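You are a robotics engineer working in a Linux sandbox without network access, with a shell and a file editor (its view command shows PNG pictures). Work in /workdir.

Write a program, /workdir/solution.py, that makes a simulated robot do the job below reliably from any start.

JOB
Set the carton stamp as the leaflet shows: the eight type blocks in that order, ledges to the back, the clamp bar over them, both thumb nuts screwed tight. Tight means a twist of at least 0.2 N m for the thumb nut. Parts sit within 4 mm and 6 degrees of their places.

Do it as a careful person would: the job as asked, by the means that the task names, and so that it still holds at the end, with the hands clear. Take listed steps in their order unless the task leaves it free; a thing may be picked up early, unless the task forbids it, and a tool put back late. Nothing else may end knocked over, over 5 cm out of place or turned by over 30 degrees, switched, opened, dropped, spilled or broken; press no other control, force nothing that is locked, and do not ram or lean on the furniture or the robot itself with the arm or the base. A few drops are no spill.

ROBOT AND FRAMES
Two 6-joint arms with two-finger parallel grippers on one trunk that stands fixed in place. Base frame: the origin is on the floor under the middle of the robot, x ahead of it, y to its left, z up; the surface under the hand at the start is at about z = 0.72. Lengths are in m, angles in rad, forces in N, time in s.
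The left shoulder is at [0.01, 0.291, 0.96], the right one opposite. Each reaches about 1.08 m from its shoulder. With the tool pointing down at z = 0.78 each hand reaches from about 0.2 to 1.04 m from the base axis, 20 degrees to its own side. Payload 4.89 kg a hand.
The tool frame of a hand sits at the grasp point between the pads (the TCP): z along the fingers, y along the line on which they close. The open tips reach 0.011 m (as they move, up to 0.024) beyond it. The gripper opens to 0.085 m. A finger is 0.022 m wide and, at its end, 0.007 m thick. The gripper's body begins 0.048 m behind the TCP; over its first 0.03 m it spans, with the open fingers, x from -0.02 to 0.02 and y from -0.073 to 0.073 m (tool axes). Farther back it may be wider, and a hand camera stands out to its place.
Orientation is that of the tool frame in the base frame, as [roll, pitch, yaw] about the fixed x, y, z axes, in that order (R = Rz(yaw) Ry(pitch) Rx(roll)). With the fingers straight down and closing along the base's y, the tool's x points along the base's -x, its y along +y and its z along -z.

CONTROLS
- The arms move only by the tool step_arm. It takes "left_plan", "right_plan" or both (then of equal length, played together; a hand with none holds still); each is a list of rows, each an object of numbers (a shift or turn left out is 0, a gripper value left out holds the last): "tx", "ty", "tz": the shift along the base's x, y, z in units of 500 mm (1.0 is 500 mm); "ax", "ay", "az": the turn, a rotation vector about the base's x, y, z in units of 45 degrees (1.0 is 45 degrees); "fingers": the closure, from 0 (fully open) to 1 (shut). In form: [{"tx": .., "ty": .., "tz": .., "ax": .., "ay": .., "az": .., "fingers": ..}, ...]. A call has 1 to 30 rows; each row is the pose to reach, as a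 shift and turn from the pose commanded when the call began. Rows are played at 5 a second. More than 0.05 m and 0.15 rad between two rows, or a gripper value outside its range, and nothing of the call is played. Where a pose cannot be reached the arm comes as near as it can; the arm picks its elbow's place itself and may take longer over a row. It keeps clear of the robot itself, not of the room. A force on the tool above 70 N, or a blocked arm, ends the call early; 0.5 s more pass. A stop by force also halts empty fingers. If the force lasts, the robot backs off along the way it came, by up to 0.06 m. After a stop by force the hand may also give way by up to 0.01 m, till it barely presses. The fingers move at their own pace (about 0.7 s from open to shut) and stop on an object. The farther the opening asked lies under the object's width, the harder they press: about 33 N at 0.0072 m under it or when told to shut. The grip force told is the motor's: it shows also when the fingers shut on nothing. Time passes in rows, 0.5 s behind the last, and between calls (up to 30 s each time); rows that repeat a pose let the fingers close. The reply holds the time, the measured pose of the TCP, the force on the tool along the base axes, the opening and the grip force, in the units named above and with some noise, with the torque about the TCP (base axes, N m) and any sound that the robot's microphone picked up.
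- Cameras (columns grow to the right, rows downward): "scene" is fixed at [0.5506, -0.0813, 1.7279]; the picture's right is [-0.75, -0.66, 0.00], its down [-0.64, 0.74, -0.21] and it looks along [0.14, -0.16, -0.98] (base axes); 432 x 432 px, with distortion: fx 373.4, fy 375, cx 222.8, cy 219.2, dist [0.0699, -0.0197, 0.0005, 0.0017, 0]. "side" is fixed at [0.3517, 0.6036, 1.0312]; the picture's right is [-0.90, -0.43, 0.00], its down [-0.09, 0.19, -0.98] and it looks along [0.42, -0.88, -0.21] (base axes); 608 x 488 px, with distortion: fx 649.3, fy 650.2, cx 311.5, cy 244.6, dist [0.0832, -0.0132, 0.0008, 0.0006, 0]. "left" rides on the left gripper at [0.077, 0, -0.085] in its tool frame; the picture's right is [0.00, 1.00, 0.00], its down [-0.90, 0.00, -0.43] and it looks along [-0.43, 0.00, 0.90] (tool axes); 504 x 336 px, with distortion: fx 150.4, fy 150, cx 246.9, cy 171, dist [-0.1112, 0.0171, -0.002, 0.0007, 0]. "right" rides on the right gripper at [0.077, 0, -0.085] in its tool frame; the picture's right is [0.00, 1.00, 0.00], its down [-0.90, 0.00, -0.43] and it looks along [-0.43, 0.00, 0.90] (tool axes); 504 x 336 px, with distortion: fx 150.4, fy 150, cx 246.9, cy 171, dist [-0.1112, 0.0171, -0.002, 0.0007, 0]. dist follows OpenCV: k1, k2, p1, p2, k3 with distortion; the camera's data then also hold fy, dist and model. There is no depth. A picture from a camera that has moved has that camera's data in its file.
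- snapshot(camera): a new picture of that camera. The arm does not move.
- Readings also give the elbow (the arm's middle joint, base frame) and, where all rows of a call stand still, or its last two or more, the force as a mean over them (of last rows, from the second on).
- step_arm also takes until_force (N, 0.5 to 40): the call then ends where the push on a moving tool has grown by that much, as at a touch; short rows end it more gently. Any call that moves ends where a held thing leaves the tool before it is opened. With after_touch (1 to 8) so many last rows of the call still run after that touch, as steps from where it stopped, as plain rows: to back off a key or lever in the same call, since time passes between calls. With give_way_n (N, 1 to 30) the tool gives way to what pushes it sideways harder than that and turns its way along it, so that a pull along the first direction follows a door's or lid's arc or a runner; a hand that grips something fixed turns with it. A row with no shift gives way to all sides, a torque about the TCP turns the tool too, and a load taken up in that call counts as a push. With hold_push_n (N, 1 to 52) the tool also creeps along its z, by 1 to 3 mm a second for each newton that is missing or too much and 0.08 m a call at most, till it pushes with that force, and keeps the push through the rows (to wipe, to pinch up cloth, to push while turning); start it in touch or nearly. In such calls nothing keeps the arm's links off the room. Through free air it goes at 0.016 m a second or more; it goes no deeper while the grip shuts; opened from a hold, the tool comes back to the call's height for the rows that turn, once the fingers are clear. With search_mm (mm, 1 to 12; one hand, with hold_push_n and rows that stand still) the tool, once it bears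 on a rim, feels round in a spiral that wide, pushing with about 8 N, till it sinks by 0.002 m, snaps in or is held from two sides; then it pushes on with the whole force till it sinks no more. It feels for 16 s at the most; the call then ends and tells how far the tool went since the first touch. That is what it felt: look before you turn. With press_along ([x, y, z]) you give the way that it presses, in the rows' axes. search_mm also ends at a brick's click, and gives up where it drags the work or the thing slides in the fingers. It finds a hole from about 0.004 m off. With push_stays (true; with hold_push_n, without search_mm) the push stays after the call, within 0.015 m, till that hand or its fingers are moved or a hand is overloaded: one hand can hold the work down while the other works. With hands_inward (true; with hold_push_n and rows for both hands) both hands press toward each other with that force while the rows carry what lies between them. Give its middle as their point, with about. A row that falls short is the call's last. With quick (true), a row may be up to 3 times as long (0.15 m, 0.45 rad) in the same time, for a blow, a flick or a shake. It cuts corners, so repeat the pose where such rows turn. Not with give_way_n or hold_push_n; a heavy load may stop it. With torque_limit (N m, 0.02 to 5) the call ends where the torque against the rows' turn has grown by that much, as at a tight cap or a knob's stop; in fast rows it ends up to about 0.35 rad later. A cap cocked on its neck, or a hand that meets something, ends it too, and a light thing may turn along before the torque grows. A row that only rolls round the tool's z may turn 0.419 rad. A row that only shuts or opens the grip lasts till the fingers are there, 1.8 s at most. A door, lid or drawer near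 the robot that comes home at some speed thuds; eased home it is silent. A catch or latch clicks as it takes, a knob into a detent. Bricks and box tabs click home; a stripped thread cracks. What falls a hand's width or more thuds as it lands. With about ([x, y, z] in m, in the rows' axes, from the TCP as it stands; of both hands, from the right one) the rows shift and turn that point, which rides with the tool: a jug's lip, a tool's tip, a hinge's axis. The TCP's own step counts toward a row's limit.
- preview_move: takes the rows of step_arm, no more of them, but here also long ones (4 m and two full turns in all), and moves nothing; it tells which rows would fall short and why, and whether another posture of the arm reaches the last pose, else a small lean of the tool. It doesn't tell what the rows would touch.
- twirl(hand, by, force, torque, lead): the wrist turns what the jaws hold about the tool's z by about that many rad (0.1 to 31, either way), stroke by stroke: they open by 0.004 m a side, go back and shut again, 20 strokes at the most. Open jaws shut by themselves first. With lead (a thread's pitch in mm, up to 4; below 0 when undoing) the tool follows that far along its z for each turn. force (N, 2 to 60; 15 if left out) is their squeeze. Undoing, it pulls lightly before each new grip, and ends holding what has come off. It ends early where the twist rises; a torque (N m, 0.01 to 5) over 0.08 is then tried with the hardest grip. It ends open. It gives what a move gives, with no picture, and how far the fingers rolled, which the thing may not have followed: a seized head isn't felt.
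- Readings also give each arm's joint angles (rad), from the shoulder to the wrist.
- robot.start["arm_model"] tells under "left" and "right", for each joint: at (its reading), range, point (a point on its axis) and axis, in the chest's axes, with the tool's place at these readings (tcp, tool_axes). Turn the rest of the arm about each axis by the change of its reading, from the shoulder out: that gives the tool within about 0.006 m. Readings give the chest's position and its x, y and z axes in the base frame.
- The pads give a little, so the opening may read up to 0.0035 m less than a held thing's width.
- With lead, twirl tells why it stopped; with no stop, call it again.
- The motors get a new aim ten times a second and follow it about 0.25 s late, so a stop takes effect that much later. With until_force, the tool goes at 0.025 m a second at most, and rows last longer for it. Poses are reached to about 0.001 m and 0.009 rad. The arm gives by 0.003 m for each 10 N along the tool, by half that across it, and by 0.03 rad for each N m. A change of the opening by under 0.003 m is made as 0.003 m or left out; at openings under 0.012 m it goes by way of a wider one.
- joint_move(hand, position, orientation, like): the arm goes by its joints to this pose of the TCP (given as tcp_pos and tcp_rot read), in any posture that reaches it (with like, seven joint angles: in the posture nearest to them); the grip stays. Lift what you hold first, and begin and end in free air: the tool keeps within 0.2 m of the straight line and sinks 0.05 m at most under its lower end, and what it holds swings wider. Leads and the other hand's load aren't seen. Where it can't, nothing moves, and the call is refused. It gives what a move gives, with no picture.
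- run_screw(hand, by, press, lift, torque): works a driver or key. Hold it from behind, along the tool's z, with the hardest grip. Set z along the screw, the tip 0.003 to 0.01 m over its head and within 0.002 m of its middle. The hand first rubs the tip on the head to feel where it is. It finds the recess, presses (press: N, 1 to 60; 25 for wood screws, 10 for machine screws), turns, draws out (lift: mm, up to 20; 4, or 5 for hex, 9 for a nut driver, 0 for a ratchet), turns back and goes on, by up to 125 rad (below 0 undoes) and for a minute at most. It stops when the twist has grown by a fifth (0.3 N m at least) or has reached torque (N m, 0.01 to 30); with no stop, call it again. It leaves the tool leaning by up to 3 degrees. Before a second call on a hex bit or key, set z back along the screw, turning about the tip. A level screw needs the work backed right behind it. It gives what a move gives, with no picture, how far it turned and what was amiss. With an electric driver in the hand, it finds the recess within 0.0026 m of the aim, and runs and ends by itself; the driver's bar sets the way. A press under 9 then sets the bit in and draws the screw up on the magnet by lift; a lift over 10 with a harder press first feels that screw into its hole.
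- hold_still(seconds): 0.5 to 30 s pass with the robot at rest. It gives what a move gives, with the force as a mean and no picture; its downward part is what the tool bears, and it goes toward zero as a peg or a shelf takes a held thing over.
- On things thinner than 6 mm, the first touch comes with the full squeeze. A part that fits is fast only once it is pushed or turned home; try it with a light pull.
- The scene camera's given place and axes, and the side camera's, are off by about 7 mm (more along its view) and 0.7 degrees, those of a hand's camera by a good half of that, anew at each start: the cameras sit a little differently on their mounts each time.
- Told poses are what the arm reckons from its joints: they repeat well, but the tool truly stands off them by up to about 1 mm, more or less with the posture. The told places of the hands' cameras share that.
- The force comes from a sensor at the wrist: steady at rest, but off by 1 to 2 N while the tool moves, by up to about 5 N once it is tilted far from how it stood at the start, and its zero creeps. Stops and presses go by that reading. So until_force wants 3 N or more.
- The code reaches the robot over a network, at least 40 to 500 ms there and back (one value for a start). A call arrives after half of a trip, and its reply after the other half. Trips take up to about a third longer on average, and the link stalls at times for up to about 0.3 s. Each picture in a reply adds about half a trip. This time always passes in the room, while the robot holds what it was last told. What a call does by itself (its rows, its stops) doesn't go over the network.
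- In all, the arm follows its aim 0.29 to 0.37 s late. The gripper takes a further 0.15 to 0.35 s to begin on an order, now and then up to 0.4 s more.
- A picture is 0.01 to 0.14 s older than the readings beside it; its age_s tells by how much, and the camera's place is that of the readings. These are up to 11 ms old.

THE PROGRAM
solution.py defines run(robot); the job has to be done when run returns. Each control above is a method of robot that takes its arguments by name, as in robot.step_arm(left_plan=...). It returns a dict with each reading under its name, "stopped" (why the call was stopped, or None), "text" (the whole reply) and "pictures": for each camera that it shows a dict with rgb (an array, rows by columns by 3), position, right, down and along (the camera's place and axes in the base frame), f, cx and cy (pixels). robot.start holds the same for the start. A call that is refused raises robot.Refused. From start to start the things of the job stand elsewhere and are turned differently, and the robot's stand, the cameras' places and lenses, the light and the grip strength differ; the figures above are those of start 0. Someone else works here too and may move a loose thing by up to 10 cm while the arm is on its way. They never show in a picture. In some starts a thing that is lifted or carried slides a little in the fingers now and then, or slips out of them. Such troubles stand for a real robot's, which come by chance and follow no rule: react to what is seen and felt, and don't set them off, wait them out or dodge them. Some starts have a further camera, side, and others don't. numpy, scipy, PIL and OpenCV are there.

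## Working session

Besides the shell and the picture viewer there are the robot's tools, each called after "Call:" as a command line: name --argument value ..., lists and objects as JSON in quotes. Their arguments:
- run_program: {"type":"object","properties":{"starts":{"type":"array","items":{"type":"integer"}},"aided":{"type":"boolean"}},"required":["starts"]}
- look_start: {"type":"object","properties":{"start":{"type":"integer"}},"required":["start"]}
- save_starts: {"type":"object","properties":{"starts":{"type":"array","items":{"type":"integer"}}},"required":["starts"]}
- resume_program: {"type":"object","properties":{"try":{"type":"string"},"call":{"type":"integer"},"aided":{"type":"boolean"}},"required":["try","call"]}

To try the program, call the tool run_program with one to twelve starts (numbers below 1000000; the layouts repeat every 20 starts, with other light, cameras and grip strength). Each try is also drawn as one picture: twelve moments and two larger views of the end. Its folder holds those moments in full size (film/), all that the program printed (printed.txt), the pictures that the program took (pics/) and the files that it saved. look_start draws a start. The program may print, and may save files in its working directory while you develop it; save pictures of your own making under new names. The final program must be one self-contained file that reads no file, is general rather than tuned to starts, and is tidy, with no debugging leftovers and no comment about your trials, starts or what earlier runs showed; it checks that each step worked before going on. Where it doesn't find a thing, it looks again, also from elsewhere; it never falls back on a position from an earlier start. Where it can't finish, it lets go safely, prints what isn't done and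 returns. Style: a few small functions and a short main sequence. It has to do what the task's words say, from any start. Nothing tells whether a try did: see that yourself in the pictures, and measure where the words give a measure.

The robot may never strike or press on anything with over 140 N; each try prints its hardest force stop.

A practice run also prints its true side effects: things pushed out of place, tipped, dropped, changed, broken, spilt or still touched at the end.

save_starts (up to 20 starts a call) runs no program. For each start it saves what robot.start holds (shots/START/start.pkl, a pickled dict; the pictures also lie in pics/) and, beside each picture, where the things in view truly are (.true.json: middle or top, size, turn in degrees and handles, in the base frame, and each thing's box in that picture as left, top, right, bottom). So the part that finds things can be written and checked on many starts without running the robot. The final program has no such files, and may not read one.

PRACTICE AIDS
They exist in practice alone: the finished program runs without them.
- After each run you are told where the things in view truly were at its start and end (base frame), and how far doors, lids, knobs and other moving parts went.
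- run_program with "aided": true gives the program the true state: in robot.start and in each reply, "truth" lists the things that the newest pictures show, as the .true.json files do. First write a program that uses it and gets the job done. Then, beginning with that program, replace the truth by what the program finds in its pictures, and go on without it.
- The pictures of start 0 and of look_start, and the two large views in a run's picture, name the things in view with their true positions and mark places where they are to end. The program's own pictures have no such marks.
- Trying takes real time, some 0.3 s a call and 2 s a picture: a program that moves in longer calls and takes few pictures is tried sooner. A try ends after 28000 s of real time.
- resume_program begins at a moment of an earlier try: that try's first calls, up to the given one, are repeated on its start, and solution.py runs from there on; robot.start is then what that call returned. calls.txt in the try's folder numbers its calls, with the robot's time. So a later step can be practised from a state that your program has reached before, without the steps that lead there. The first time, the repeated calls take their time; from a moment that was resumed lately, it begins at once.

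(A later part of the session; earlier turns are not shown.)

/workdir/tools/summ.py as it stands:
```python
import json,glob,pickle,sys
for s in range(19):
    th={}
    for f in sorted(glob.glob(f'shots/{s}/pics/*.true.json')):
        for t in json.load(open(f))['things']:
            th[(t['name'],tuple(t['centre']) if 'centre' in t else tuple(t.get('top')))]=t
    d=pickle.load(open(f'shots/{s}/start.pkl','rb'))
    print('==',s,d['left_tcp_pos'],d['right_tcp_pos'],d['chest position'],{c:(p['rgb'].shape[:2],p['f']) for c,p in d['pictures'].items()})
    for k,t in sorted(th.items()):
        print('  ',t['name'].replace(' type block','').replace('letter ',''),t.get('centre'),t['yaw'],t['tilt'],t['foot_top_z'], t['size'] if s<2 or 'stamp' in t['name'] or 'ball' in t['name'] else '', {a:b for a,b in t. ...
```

View /workdir/view/a.png

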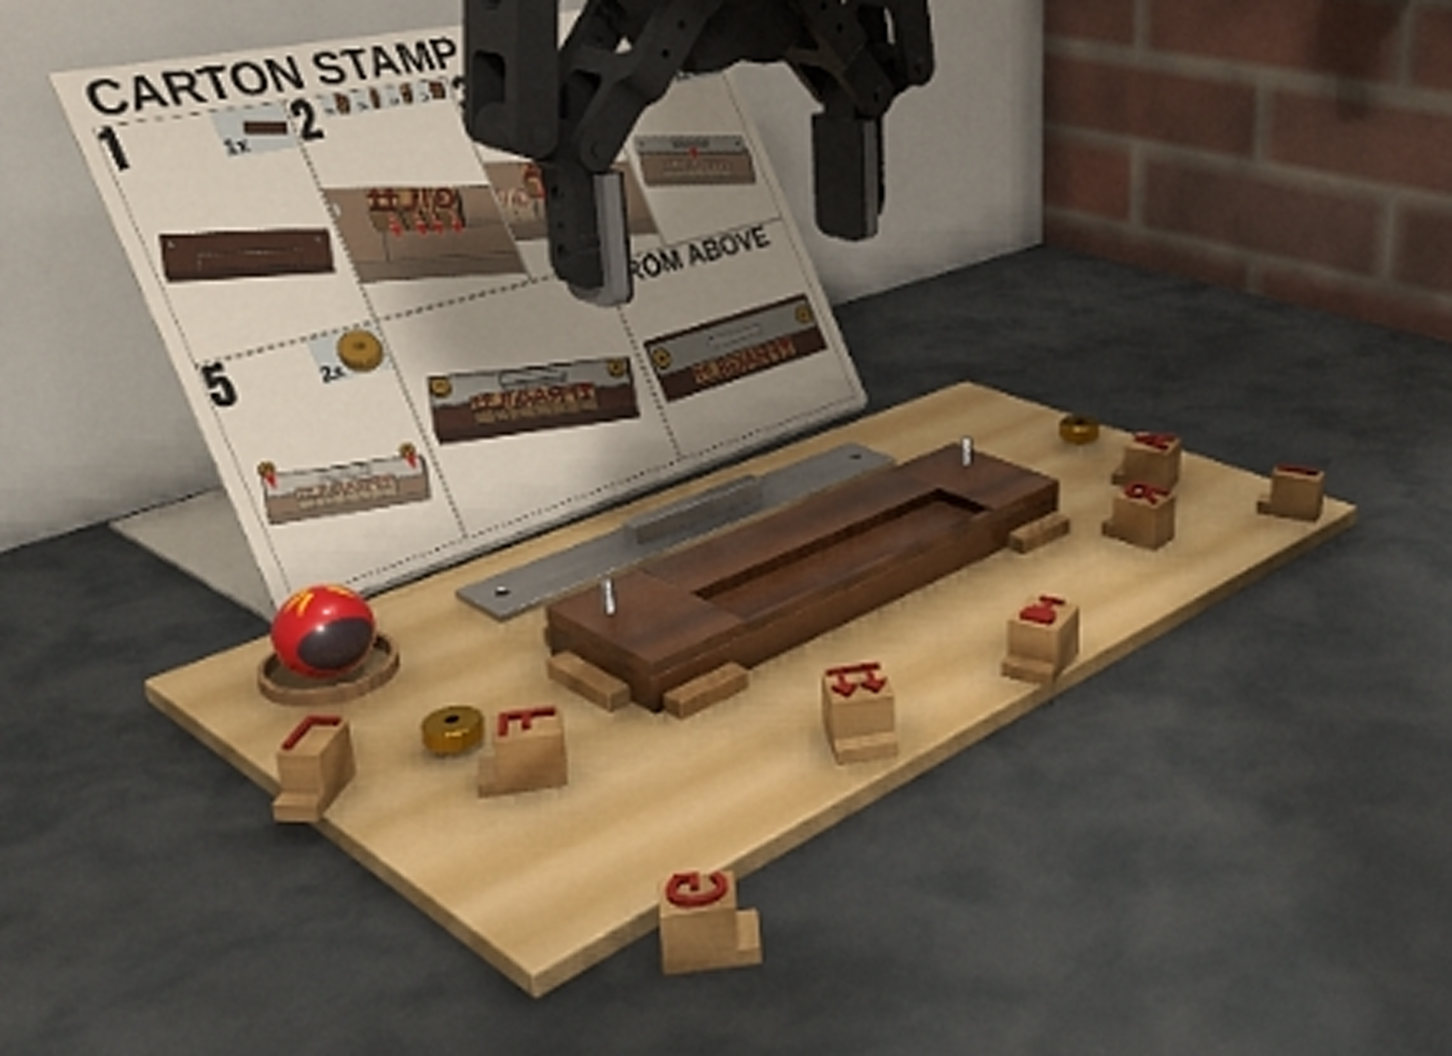

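```bash
cd /workdir; cat > tools/cam.py <<'E'
import numpy as np, cv2, pickle, json, glob
def project(p,X):
    X=np.asarray(X,float)-np.asarray(p['position'])
    z=X@np.asarray(p['along']); x=X@np.asarray(p['right'])/z; y=X@np.asarray(p['down'])/z
    k1,k2,p1,p2,k3=p['dist']; r2=x*x+y*y; g=1+k1*r2+k2*r2*r2+k3*r2**3
    xd=x*g+2*p1*x*y+p2*(r2+2*x*x); yd=y*g+p1*(r2+2*y*y)+2*p2*x*y
    return np.stack([p['f']*xd+p['cx'],p['fy']*yd+p['cy']],-1)
def plane(p,o,u,v,w,h,res):
    a,b=np.meshgrid(np.arange(int(w/res))*res,np.arange(int(h/res))*res)
    X=np.asarray(o)+a[...,None]*np.asarray(u)+b[...,None]*np.asarray(v)
    q=project(p,X).astype(np.float32)
    return cv2.remap(p['rgb'],q[...,0],q[...,1],cv2.INTER_CUBIC)
def start(s): return pickle.load(open(f'/workdir/shots/{s}/start.pkl','rb'))
def truth(s):
    th={}
    for f in sorted(glob.glob(f'/workdir/shots/{s}/pics/*.true.json')):
        for t in json.load(open(f))['things']: th[(t['name'],tuple(t['centre']))]=t
    return list(th.values())
def grid(ims,n):
    h=max(i.shape[0] for i in ims); w=max(i.shape[1] for i in ims)
    ims=[np.pad(i,((0,h-i.shape[0]),(0,w-i.shape[1]),(0,0))) for i in ims]
    while len(ims)%n: ims.append(np.zeros_like(ims[0]))
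    return np.vstack([np.hstack(ims[i:i+n]) for i in range(0,len(ims),n)])
def save(n,im): cv2.imwrite('/workdir/view/'+n+'.png',np.ascontiguousarray(im[...,::-1]))
E
cat > /tmp/a.py <<'E'
import sys; sys.path.insert(0,'tools')
from cam import *
ims=[]
for s in range(19):
    d=start(s); t=[x for x in truth(s) if x['name']=='stamp block']
    c=np.array(t[0]['centre']) if t else np.array({2:[.825,-.118,0],12:[.775,-.068,0]}[s])
    a=np.radians(35)
    up=np.array([np.sin(a),0,np.cos(a)])
    o=np.array([c[0]+0.175,c[1]+0.24,0.72])+up*0.30
    ims.append(plane(d['pictures']['side'],o,[0,-1,0],-up,0.48,0.32,0.00125))
save('a',grid(ims,4))
E
python /tmp/a.py
cat > solution.py <<'E'
import numpy as np, pickle, time
from scipy.spatial.transform import Rotation as Rot
DOWN=np.array([[-1,0,0],[0,1,0],[0,0,-1.]])
def run(robot):
    st={'r':robot.start}; pics=[]
    def go(hand,p,R,f=None):
        r=st['r']
        p0=np.array(r[hand+'_tcp_pos']); R0=Rot.from_euler('xyz',r[hand+'_tcp_rot']).as_matrix()
        d=np.array(p)-p0; w=Rot.from_matrix(R@R0.T).as_rotvec()
        n=int(max(np.linalg.norm(d)/0.04,np.linalg.norm(w)/0.13))+1
        rows=[dict(zip(('tx','ty','tz','ax','ay','az'),map(float,np.r_[d/0.5,w/(np.pi/4)]*(i+1)/n))) for i in range(n)]
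        if f is not None:
            for q in rows: q['fingers']=f
        t=time.time()
        st['r']=robot.step_arm(**{hand+'_plan':rows})
        print('move',time.time()-t,st['r']['stopped'],list(st['r']['pictures']),st['r'][hand+'_tcp_pos'])
    def snap(c):
        t=time.time(); r=robot.snapshot(camera=c); p=dict(r['pictures'][c]); p['rgb']=np.array(p['rgb']); p['read']={k:v for k,v in r.items() if k not in('pictures',)}; pics.append(p); print('snap',time.time()-t)
    Ry=lambda a:Rot.from_euler('y',a,degrees=True).as_matrix()
    Rz=lambda a:Rot.from_euler('z',a,degrees=True).as_matrix()
    go('left',[0.8,0.03,0.95],Ry(-10)@DOWN); print(st['r']['text']); print([k for k in st['r']])
    snap('left'); print(pics[-1]['read'].keys())
    go('left',[0.90,0.03,0.90],Ry(-30)@DOWN); snap('left')
    go('left',[0.90,-0.15,0.87],Ry(-30)@DOWN); snap('left')
    go('left',[0.83,-0.068,0.83],DOWN); snap('left')
    go('left',[0.83,0.04,0.81],DOWN); snap('left')
    go('left',[0.70,0.025,0.80],DOWN); snap('left')
    go('left',[0.70,0.025,0.80],DOWN,0.5); snap('left')
    go('left',[0.70,0.025,0.80],DOWN,1); robot.hold_still(seconds=1); snap('left')
    pickle.dump(pics,open('pics.pkl','wb'))
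E
```

```text
(no output)
```

View /workdir/view/a.png

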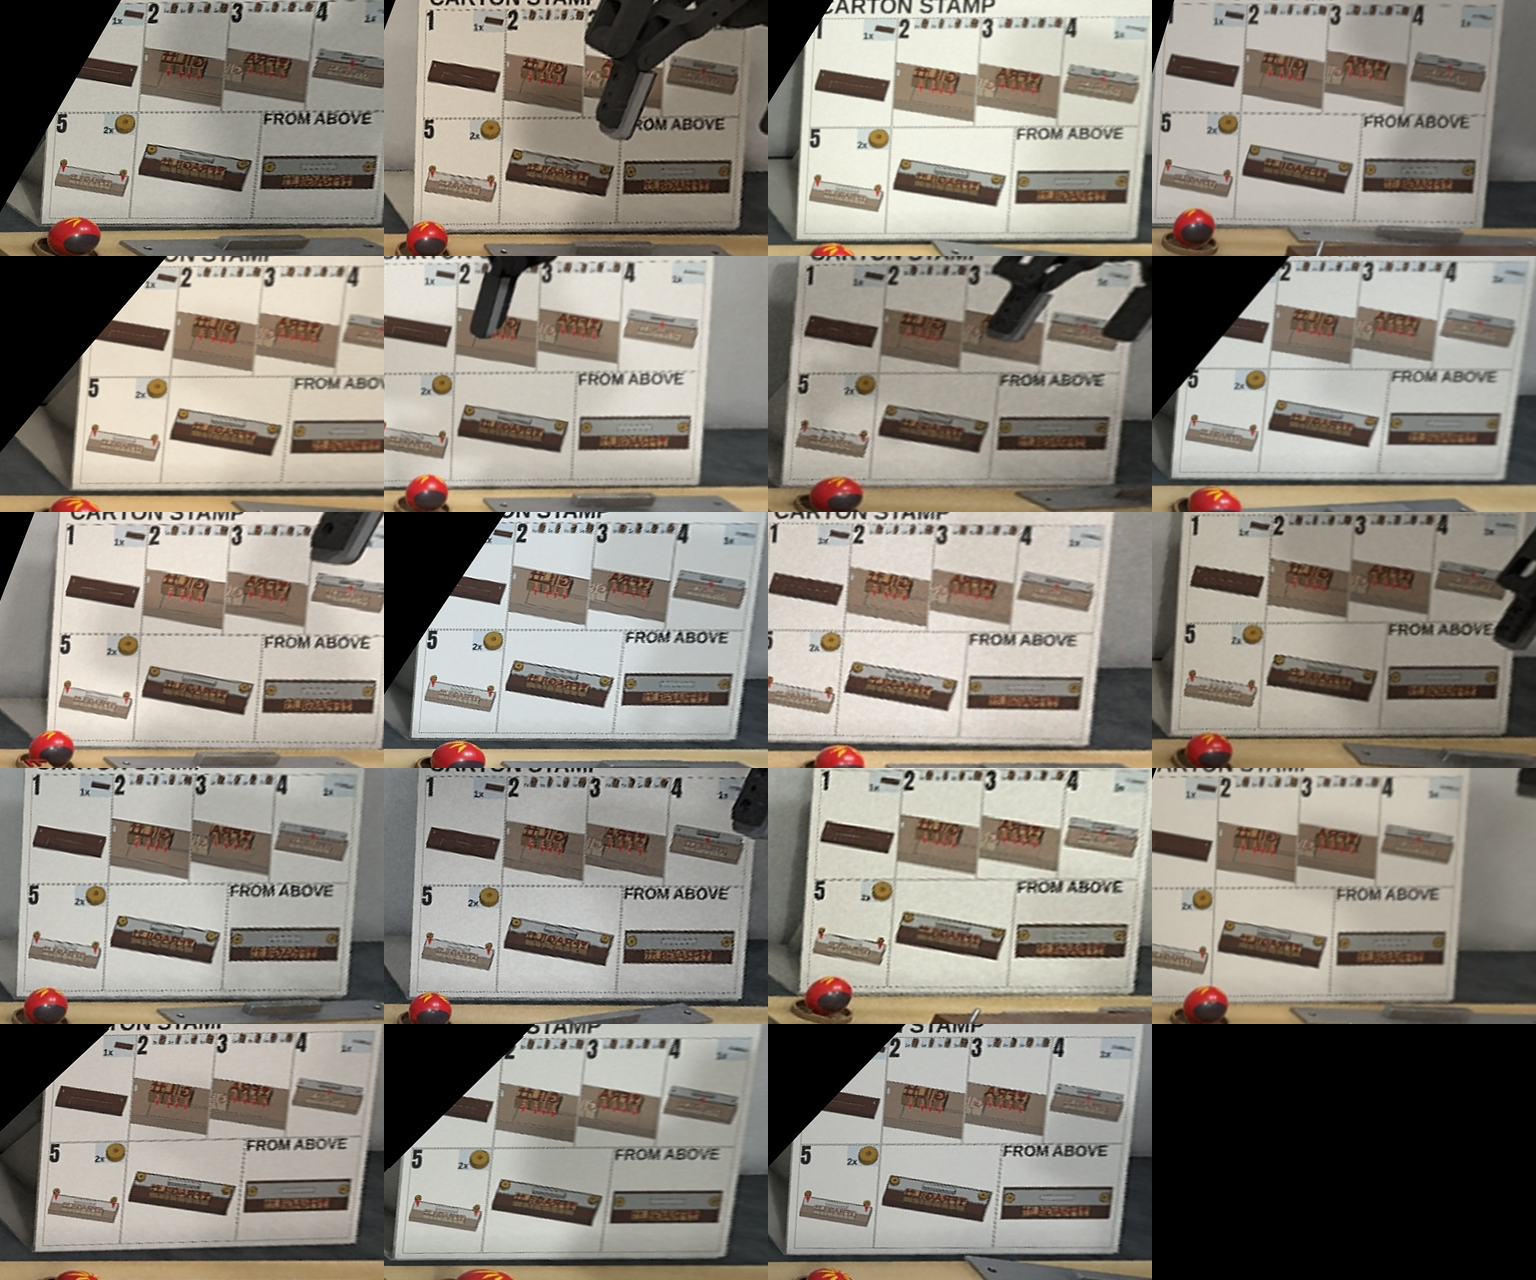

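Call:
run_program --starts '[1]' --aided true

```text
start 1: the program ran to its end; ended at 16 s after 17 calls; force stops 0; side effects: none; picture: runs/003_start1/film.png
truly, at the start (base frame, m): arrows type block middle [0.648, 0.025, 0.747], turned 58.0 degrees; letter l type block middle [0.787, 0.207, 0.747], turned 38.0 degrees; letter i type block middle [0.644, -0.311, 0.747], turned -70.0 degrees; letter g type block middle [0.595, 0.152, 0.735], turned 143.0 degrees; letter a type block middle [0.734, -0.291, 0.747], turned -70.0 degrees; letter r type block middle [0.689, -0.227, 0.747], turned -84.0 degrees; letter f type block middle [0.732, 0.143, 0.747], turned -34.0 degrees; wine glass type block middle [0.633, -0.08, 0.747], turned 19.0 degrees; clamp bar middle [0.885, -0.068, 0.74], turned -90.0 degrees; thumb nut middle [0.78, 0.147, 0.738], turned -90.0 degrees; thumb nut middle [0.808, -0.316, 0.738], turned 146.0 degrees; rubber ball middle [0.88, 0.152, 0.754], turned -90.0 degrees; stamp block middle [0.775, -0.068, 0.754], turned -90.0 degrees
truly, at the end (base frame, m): arrows type block middle [0.648, 0.025, 0.747], turned 58.0 degrees; letter l type block middle [0.787, 0.207, 0.747], turned 38.0 degrees; letter i type block middle [0.644, -0.311, 0.747], turned -70.0 degrees; letter g type block middle [0.595, 0.152, 0.735], turned 143.0 degrees; letter a type block middle [0.734, -0.291, 0.747], turned -70.0 degrees; letter r type block middle [0.689, -0.227, 0.747], turned -84.0 degrees; letter f type block middle [0.732, 0.143, 0.747], turned -34.0 degrees; wine glass type block middle [0.633, -0.08, 0.747], turned 19.0 degrees; clamp bar middle [0.885, -0.068, 0.74], turned -90.0 degrees; thumb nut middle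 [0.78, 0.147, 0.738], turned -90.0 degrees; thumb nut middle [0.808, -0.316, 0.738], turned 146.0 degrees; stamp block middle [0.775, -0.068, 0.754], turned -90.0 degrees; type work board middle [0.78, -0.068, 0.731], turned -90.0 degrees; rubber ball middle [0.88, 0.152, 0.754], turned -90.0 degrees; carton stamp leaflet middle [1.063, -0.072, 0.853], turned -89.0 degrees
move 1.035109043121338 None [] [0.7998, 0.03, 0.9496]
t: 2.5
left_tcp_pos: [0.7998, 0.03, 0.9496]
left_tcp_rot: [-3.141, 0.173, -3.138]
left_wrist_force: [1.1, -0.7, -1.0]
left_wrist_torque: [0.1, 0.11, 0.03]
left_gripper_width: 0.0853
left_grasp_force: 0.1
left_joint angles: [0.342, 0.805, 0.0, 0.979, 1.948, 1.628, 0.339]
left_elbow: [0.346, 0.3109, 1.2549]
right_tcp_pos: [0.6138, -0.4801, 1.0791]
right_tcp_rot: [-3.141, 0.002, 3.14]
right_wrist_force: [0.0, -0.2, 0.2]
right_wrist_torque: [0.03, -0.03, -0.01]
right_gripper_width: 0.0853
right_grasp_force: 0.1
right_joint angles: [-0.351, 0.124, 0.0, 1.602, 1.73, 1.571, -0.351]
right_elbow: [0.1121, -0.4321, 1.382]
left joints allow a turn about the tool's z of: [3.316, -2.618]
chest position: [0.0002, -0.0001, 0.96]
chest axes: [[1.0, -0.0001, -0.0001], [0.0001, 1.0, -0.0001], [0.0001, 0.0001, 1.0]]
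['stopped', 'text', 't', 'left_tcp_pos', 'left_tcp_rot', 'left_wrist_force', 'left_wrist_torque', 'left_gripper_width', 'left_grasp_force', 'left_joint angles', 'left_elbow', 'right_tcp_pos', 'right_tcp_rot', 'right_wrist_force', 'right_wrist_torque', 'right_gripper_width', 'right_grasp_force', 'right_joint angles', 'right_elbow', "left joints allow a turn about the tool's z of", 'chest position', 'chest axes', 'truth', 'pictures']
snap 0.6551661491394043
dict_keys(['stopped', 'text', 'taken', 'truth'])
move 0.5707864761352539 None [] [0.8996, 0.0301, 0.9007]
snap 0.5895774364471436
move 0.7405567169189453 None [] [0.8996, -0.1445, 0.87]
snap 0.6879100799560547
move 0.7842245101928711 None [] [0.8298, -0.0678, 0.8297]
snap 0.5898659229278564
move 0.5863058567047119 None [] [0.8298, 0.0399, 0.8105]
snap 0.6060483455657959
move 0.7583005428314209 None [] [0.6998, 0.025, 0.7995]
snap 0.7765905857086182
move 0.6625211238861084 None [] [0.7001, 0.0248, 0.8007]
snap 0.6077284812927246
move 0.6916091442108154 None [] [0.7002, 0.025, 0.7996]
snap 0.7745153903961182
```

```bash
cd /workdir; ls runs/003_start1 runs/003_start1/pics; cat runs/003_start1/calls.txt | cut -c1-150 | head -5; cat > /tmp/a.py <<'E'
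import sys; sys.path.insert(0,'tools')
from cam import *
P=pickle.load(open('runs/003_start1/pics.pkl','rb'))
print(P[0]['read']['text'],P[0]['read']['taken'],P[3]['read']['truth'][:2])
up=lambda im,k:cv2.resize(im,None,fx=k,fy=k,interpolation=cv2.INTER_CUBIC)
save('a',grid([up(p['rgb'],1.6) for p in P[2:]],2))
E
python /tmp/a.py
```

```text
runs/003_start1:
calls.txt
film
film.png
pics
pics.pkl
printed.txt
solution.py

runs/003_start1/pics:
000_left.json
000_left.png
000_right.json
000_right.png
000_scene.json
000_scene.png
000_side.json
000_side.png
002_left.json
002_left.png
004_left.json
004_left.png
007_left.json
007_left.png
009_left.json
009_left.png
011_left.json
011_left.png
014_left.json
014_left.png
016_left.json
016_left.png
020_left.json
020_left.png
1 2.5 s step_arm
2 2.6 s snapshot
3 4.0 s step_arm
4 4.1 s snapshot
5 5.9 s step_arm
taken  [{'name': 'arrows type block', 'centre': [0.648, 0.025, 0.747], 'size': [0.028, 0.036, 0.03], 'yaw': 58.0, 'tilt': 0, 'foot_top_z': [0.732, 0.761]}, {'name': 'letter l type block', 'centre': [0.787, 0.207, 0.747], 'size': [0.018, 0.036, 0.03], 'yaw': 38.0, 'tilt': 0, 'foot_top_z': [0.732, 0.761]}]
```

View /workdir/view/a.png

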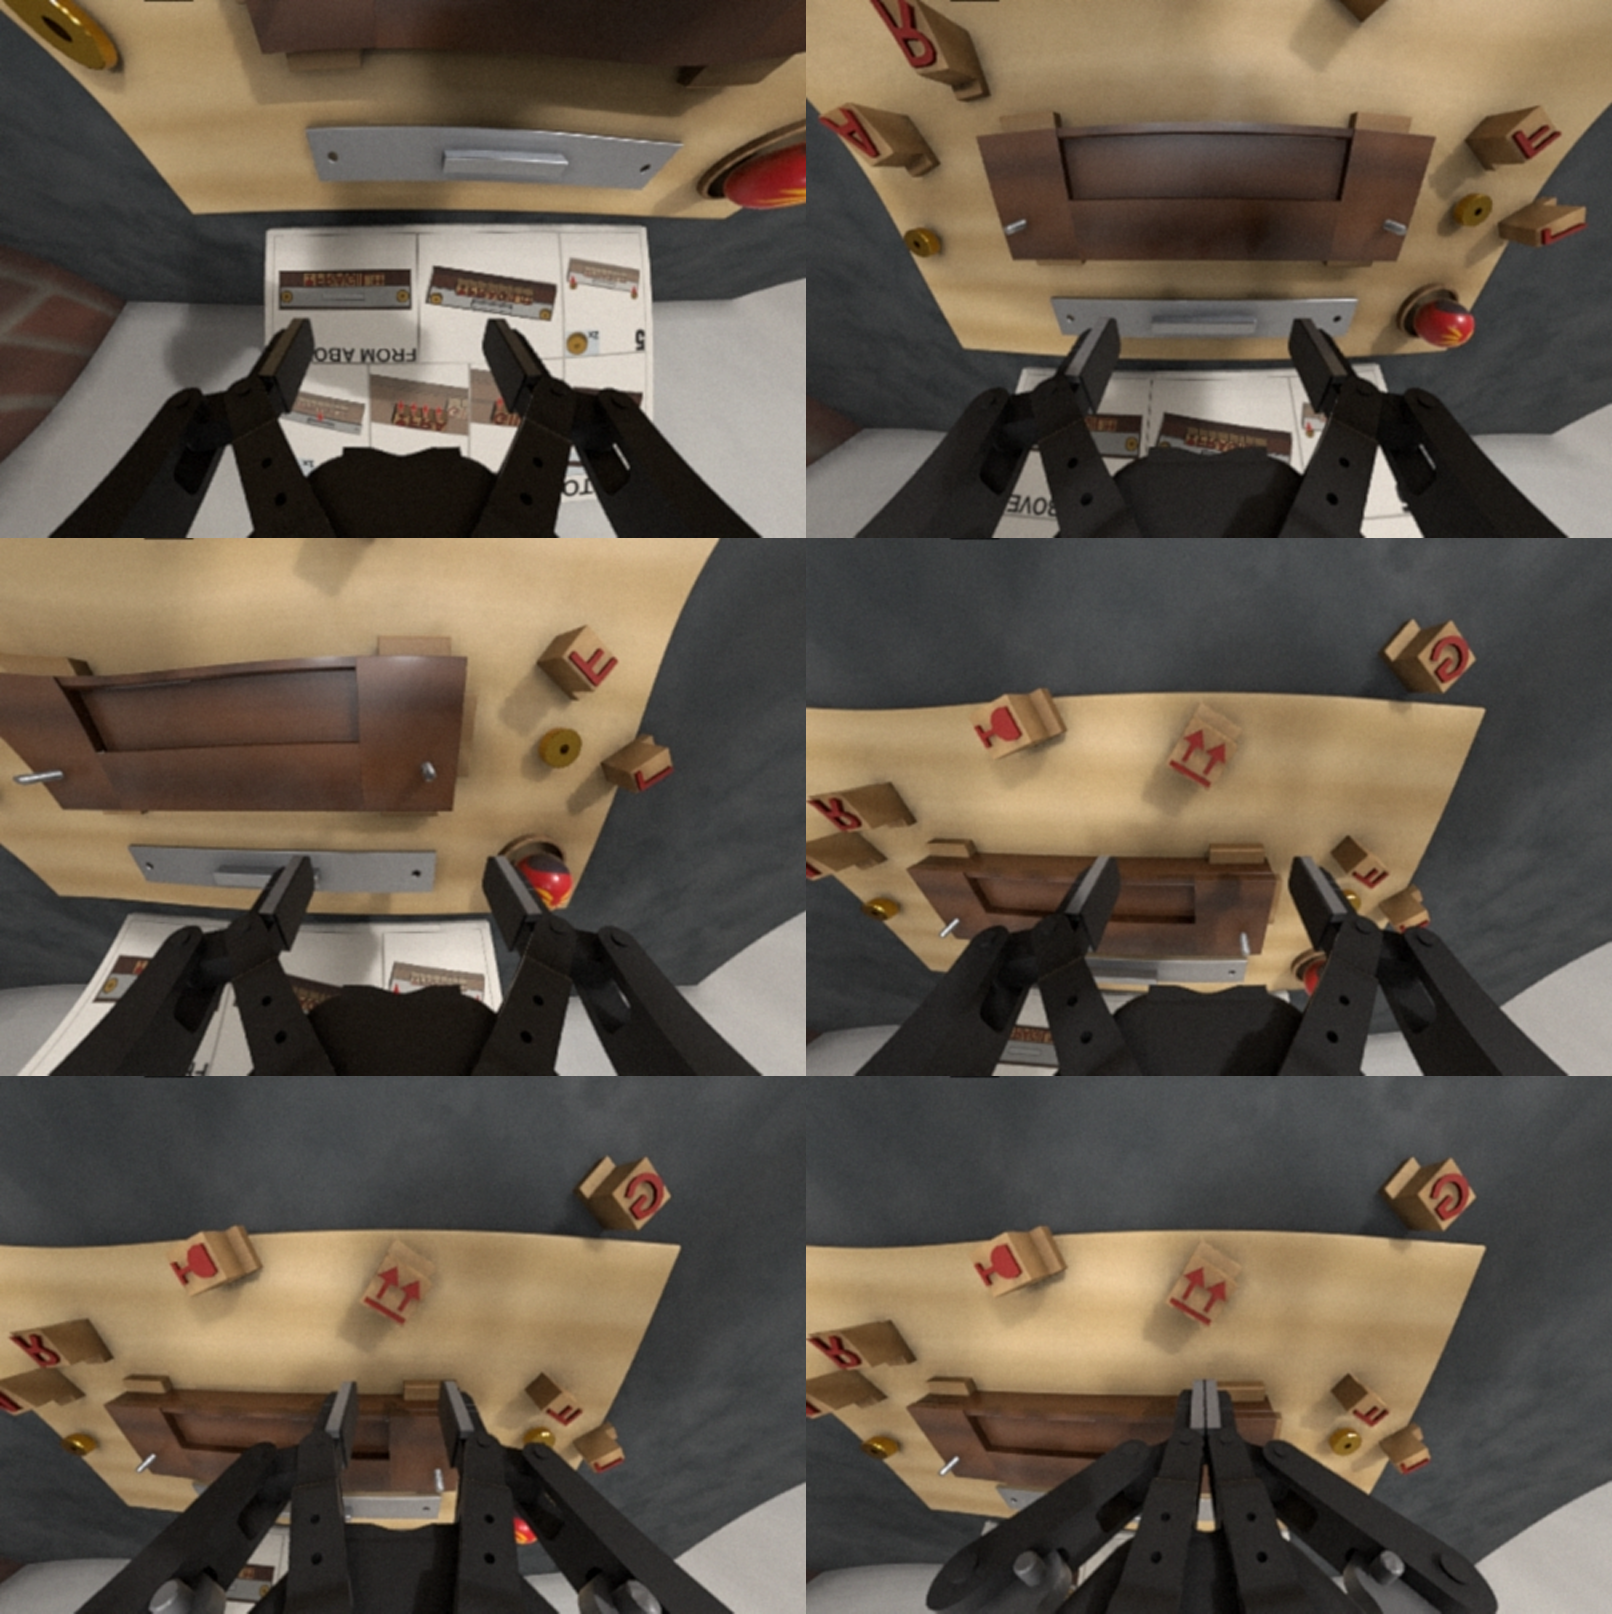

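```bash
cd /workdir
cat > tools/dev0.py <<'E'
import numpy as np, pickle, time
from scipy.spatial.transform import Rotation as Rot
DOWN=np.array([[-1,0,0],[0,1,0],[0,0,-1.]])
Rx=lambda a:Rot.from_euler('x',a,degrees=True).as_matrix()
Ry=lambda a:Rot.from_euler('y',a,degrees=True).as_matrix()
Rz=lambda a:Rot.from_euler('z',a,degrees=True).as_matrix()
CAM=np.array([0.077,0,-0.085])
class Dev:
    def __init__(s,robot): s.robot=robot; s.r=robot.start; s.pics=[]; s.truth=list(robot.start.get('truth',[]))
    def pose(s,hand): return np.array(s.r[hand+'_tcp_pos']),Rot.from_euler('xyz',s.r[hand+'_tcp_rot']).as_matrix()
    def go(s,hand,p,R,f=None,rest=2,step=0.04,**kw):
        p0,R0=s.pose(hand)
        d=np.array(p)-p0; w=Rot.from_matrix(R@R0.T).as_rotvec()
        n=int(max(np.linalg.norm(d)/step,np.linalg.norm(w)/0.13))+1
        rows=[dict(zip(('tx','ty','tz','ax','ay','az'),map(float,np.r_[d/0.5,w/(np.pi/4)]*min(1,(i+1)/n)))) for i in range(n+rest)]
        if f is not None:
            for q in rows: q['fingers']=f
        s.r=s.robot.step_arm(**{hand+'_plan':rows},**kw)
        if s.r['stopped']: print('STOP',s.r['stopped'])
        return s.r
    def snap(s,c,tag=''):
        r=s.robot.snapshot(camera=c); p=dict(r['pictures'][c]); p['rgb']=np.array(p['rgb']); p['tag']=tag; p['cam']=c
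        p['truth']=r.get('truth'); p['read']={k:v for k,v in s.r.items() if k not in('pictures','text','truth')}; s.pics.append(p); return p
    def view(s,hand,c,R,tag=''):
        s.go(hand,np.array(c)-R@CAM,R); return s.snap(hand,tag)
    def dump(s): pickle.dump(s.pics,open('pics.pkl','wb'))
    def find(s,name): return [t for t in s.truth if name in t['name']]
E
cat tools/dev0.py - > solution.py <<'E'
def run(robot):
    D=Dev(robot)
    S=np.array(D.find('stamp block')[0]['centre']); S[2]=0
    for hand,sg in(('left',1),('right',-1)):
        other='right' if sg>0 else 'left'
        D.go(other,[0.5,-sg*0.55,1.0],DOWN)
        for yaw,dx,dy,z,tl in[(0,-0.03,0,0.98,0),(0,-0.02,0.0,0.885,0),(0,-0.02,0.1*sg,0.885,0),(0,-0.02,-0.06*sg,0.885,0),(0,-0.12,0,0.885,0),(45,-0.02,-0.04,0.885,0),(90,0,-0.12,0.885,0),(90,0,-0.02,0.885,0),(90,0.04,0.05,0.885,0),(135,0.06,-0.04,0.9,0),(45,-0.1,-0.1,0.95,-20),(-45,-0.02,0.04,0.885,0),(-90,0,0.12,0.885,0),(-90,0,0.02,0.885,0),(-90,0.04,0.1,0.885,0),(-135,0.06,0.04,0.9,0),(-45,-0.1,0.1,0.95,-20),(0,0.03,0.0,0.89,-20),(0,0.06,0.1*sg,0.88,-20)]:
            D.view(hand,S+[dx,dy,z],Rz(yaw)@Ry(tl)@DOWN,'stamp')
        for t in D.find('type block')+D.find('nut'):
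            c=np.array(t['centre'])
            if (c[1]>-0.15)!=(sg>0): continue
            for yaw,off in[(0,0),(80,0.04),(0,0.06),(-80,0.04),(-30,-0.01)]:
                D.view(hand,[*(c-Rz(yaw)[:,0]*off)[:2],0.88],Rz(yaw)@DOWN,t['name'])
        D.go(hand,[0.66,-0.1,0.80],DOWN)
        for f in [0,0.2,0.4,0.5,0.6,0.7,0.8,0.9,1]:
            r=D.go(hand,[0.66,-0.1,0.80],DOWN,f,rest=4); D.snap(hand,'fingers'); print(f,r[hand+'_gripper_width'],r[hand+'_grasp_force'],r[hand+'_tcp_pos'],r[hand+'_tcp_rot'],r[hand+'_wrist_force'])
        if sg>0:
            for yaw in (25,115,-65):
                for f in (0,0.5,0.7,1):
                    D.go(hand,[0.52,0.25,0.87],Rz(yaw/2)@DOWN) if f==0 else 0
                    D.go(hand,[0.52,0.25,0.87],Rz(yaw)@DOWN,f,rest=6); D.snap('side','hand')
        D.go(hand,[0.6,0.2*sg,0.95],DOWN,0)
    D.dump()
E
```

```text
(no output)
```

Call:
run_program --starts '[1]' --aided true

```text
start 1: the program ran to its end; ended at 348 s after 245 calls; force stops 0; side effects: none; picture: runs/004_start1/film.png
truly, at the start (base frame, m): arrows type block middle [0.648, 0.025, 0.747], turned 58.0 degrees; letter l type block middle [0.787, 0.207, 0.747], turned 38.0 degrees; letter i type block middle [0.644, -0.311, 0.747], turned -70.0 degrees; letter g type block middle [0.595, 0.152, 0.735], turned 143.0 degrees; letter a type block middle [0.734, -0.291, 0.747], turned -70.0 degrees; letter r type block middle [0.689, -0.227, 0.747], turned -84.0 degrees; letter f type block middle [0.732, 0.143, 0.747], turned -34.0 degrees; wine glass type block middle [0.633, -0.08, 0.747], turned 19.0 degrees; clamp bar middle [0.885, -0.068, 0.74], turned -90.0 degrees; thumb nut middle [0.78, 0.147, 0.738], turned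 -90.0 degrees; thumb nut middle [0.808, -0.316, 0.738], turned 146.0 degrees; rubber ball middle [0.88, 0.152, 0.754], turned -90.0 degrees; stamp block middle [0.775, -0.068, 0.754], turned -90.0 degrees
truly, at the end (base frame, m): arrows type block middle [0.648, 0.025, 0.747], turned 58.0 degrees; letter l type block middle [0.787, 0.207, 0.747], turned 38.0 degrees; letter i type block middle [0.644, -0.311, 0.747], turned -70.0 degrees; letter g type block middle [0.595, 0.152, 0.735], turned 143.0 degrees; letter a type block middle [0.734, -0.291, 0.747], turned -70.0 degrees; letter r type block middle [0.689, -0.227, 0.747], turned -84.0 degrees; letter f type block middle [0.732, 0.143, 0.747], turned -34.0 degrees; wine glass type block middle [0.633, -0.08, 0.747], turned 19.0 degrees; clamp bar middle [0.885, -0.068, 0.74], turned -90.0 degrees; thumb nut middle [0.78, 0.147, 0.738], turned -90.0 degrees; thumb nut middle [0.808, -0.316, 0.738], turned 146.0 degrees; stamp block middle [0.775, -0.068, 0.754], turned -90.0 degrees; type work board middle [0.78, -0.068, 0.731], turned -90.0 degrees
0 0.0853 0.0 [0.66, -0.1, 0.8] [-3.14, -0.002, 3.135] [1.3, -0.3, -0.4]
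0.2 0.0684 0.1 [0.66, -0.1, 0.8] [-3.14, -0.002, -3.14] [1.2, 0.5, 0.0]
0.4 0.0511 0.0 [0.66, -0.1, 0.8] [-3.14, -0.002, -3.14] [1.0, 0.2, -0.1]
0.5 0.0425 0.1 [0.6601, -0.0999, 0.8] [3.138, 0.005, -3.14] [1.6, 0.3, -0.2]
0.6 0.0346 0.1 [0.6602, -0.0999, 0.8] [-3.14, -0.002, -3.138] [1.4, -0.4, -0.2]
0.7 0.0252 0.0 [0.6602, -0.0999, 0.8] [-3.14, -0.002, 3.137] [1.3, -0.3, 0.0]
0.8 0.0173 0.1 [0.6601, -0.1, 0.8001] [3.138, 0.005, -3.14] [1.7, -0.2, 0.1]
0.9 0.0083 0.1 [0.6601, -0.0999, 0.8001] [-3.138, -0.002, -3.138] [2.0, -0.4, -0.1]
1 0.0 19.7 [0.6601, -0.0999, 0.8001] [-3.138, -0.002, 3.135] [1.9, -0.3, 0.2]
0 0.0853 0.0 [0.6601, -0.0999, 0.7999] [-3.142, 0.002, 3.134] [-0.3, -0.6, -0.3]
0.2 0.068 0.1 [0.6601, -0.0999, 0.8] [-3.141, 0.001, -3.14] [0.1, -0.5, -0.1]
0.4 0.0511 0.0 [0.6601, -0.0999, 0.7999] [-3.141, 0.001, -3.14] [0.2, -0.5, 0.0]
0.5 0.0421 0.1 [0.6601, -0.0999, 0.8] [-3.141, 0.001, -3.14] [0.2, -0.6, -0.2]
0.6 0.0338 0.0 [0.6592, -0.1005, 0.8003] [-3.141, 0.001, -3.14] [0.1, -0.5, -0.2]
0.7 0.0252 0.0 [0.66, -0.0999, 0.7998] [-3.141, 0.001, -3.14] [-0.2, -0.5, -0.1]
0.8 0.0173 0.1 [0.6601, -0.1, 0.7998] [3.136, -0.005, -3.14] [-0.1, -0.7, -0.6]
0.9 0.0083 0.0 [0.66, -0.0999, 0.7998] [-3.142, 0.002, 3.135] [0.3, -0.6, -0.6]
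1 0.0 18.6 [0.6601, -0.0998, 0.7999] [-3.135, -0.005, -3.14] [0.5, -0.6, -0.6]
```

```bash
cd /workdir; cat > /tmp/a.py <<'E'
import sys; sys.path.insert(0,'tools')
from cam import *
P=pickle.load(open('runs/004_start1/pics.pkl','rb'))
H=[p for p in P if p['tag']=='hand']
save('a',grid([p['rgb'][20:400,130:480] for p in H],4))
p=P[1]
im=plane(p,[0.775+0.06,-0.068+0.16,0.756],[0,-1,0],[-1,0,0],0.32,0.12,0.00025)
T={t['name']:t for t in truth(1)}
ims=[]
for n in ['arrows','letter l','letter i','letter g','letter a','letter r','letter f','wine glass']:
    t=T[n+' type block']; a=np.radians(t['yaw']); u=np.array([np.cos(a),np.sin(a),0]); v=np.array([np.sin(a),-np.cos(a),0])
    c=np.array(t['centre'])+[0,0,0.0147]
    ims.append(np.vstack([plane(q,c-0.02*u-0.025*v,u,v,0.04,0.05,0.00025) for q in [p for p in P if p['tag']==t['name']][:3]]))
save('b',np.vstack([im,np.hstack(ims)]))
E
python /tmp/a.py
```

```text
(no output)
```

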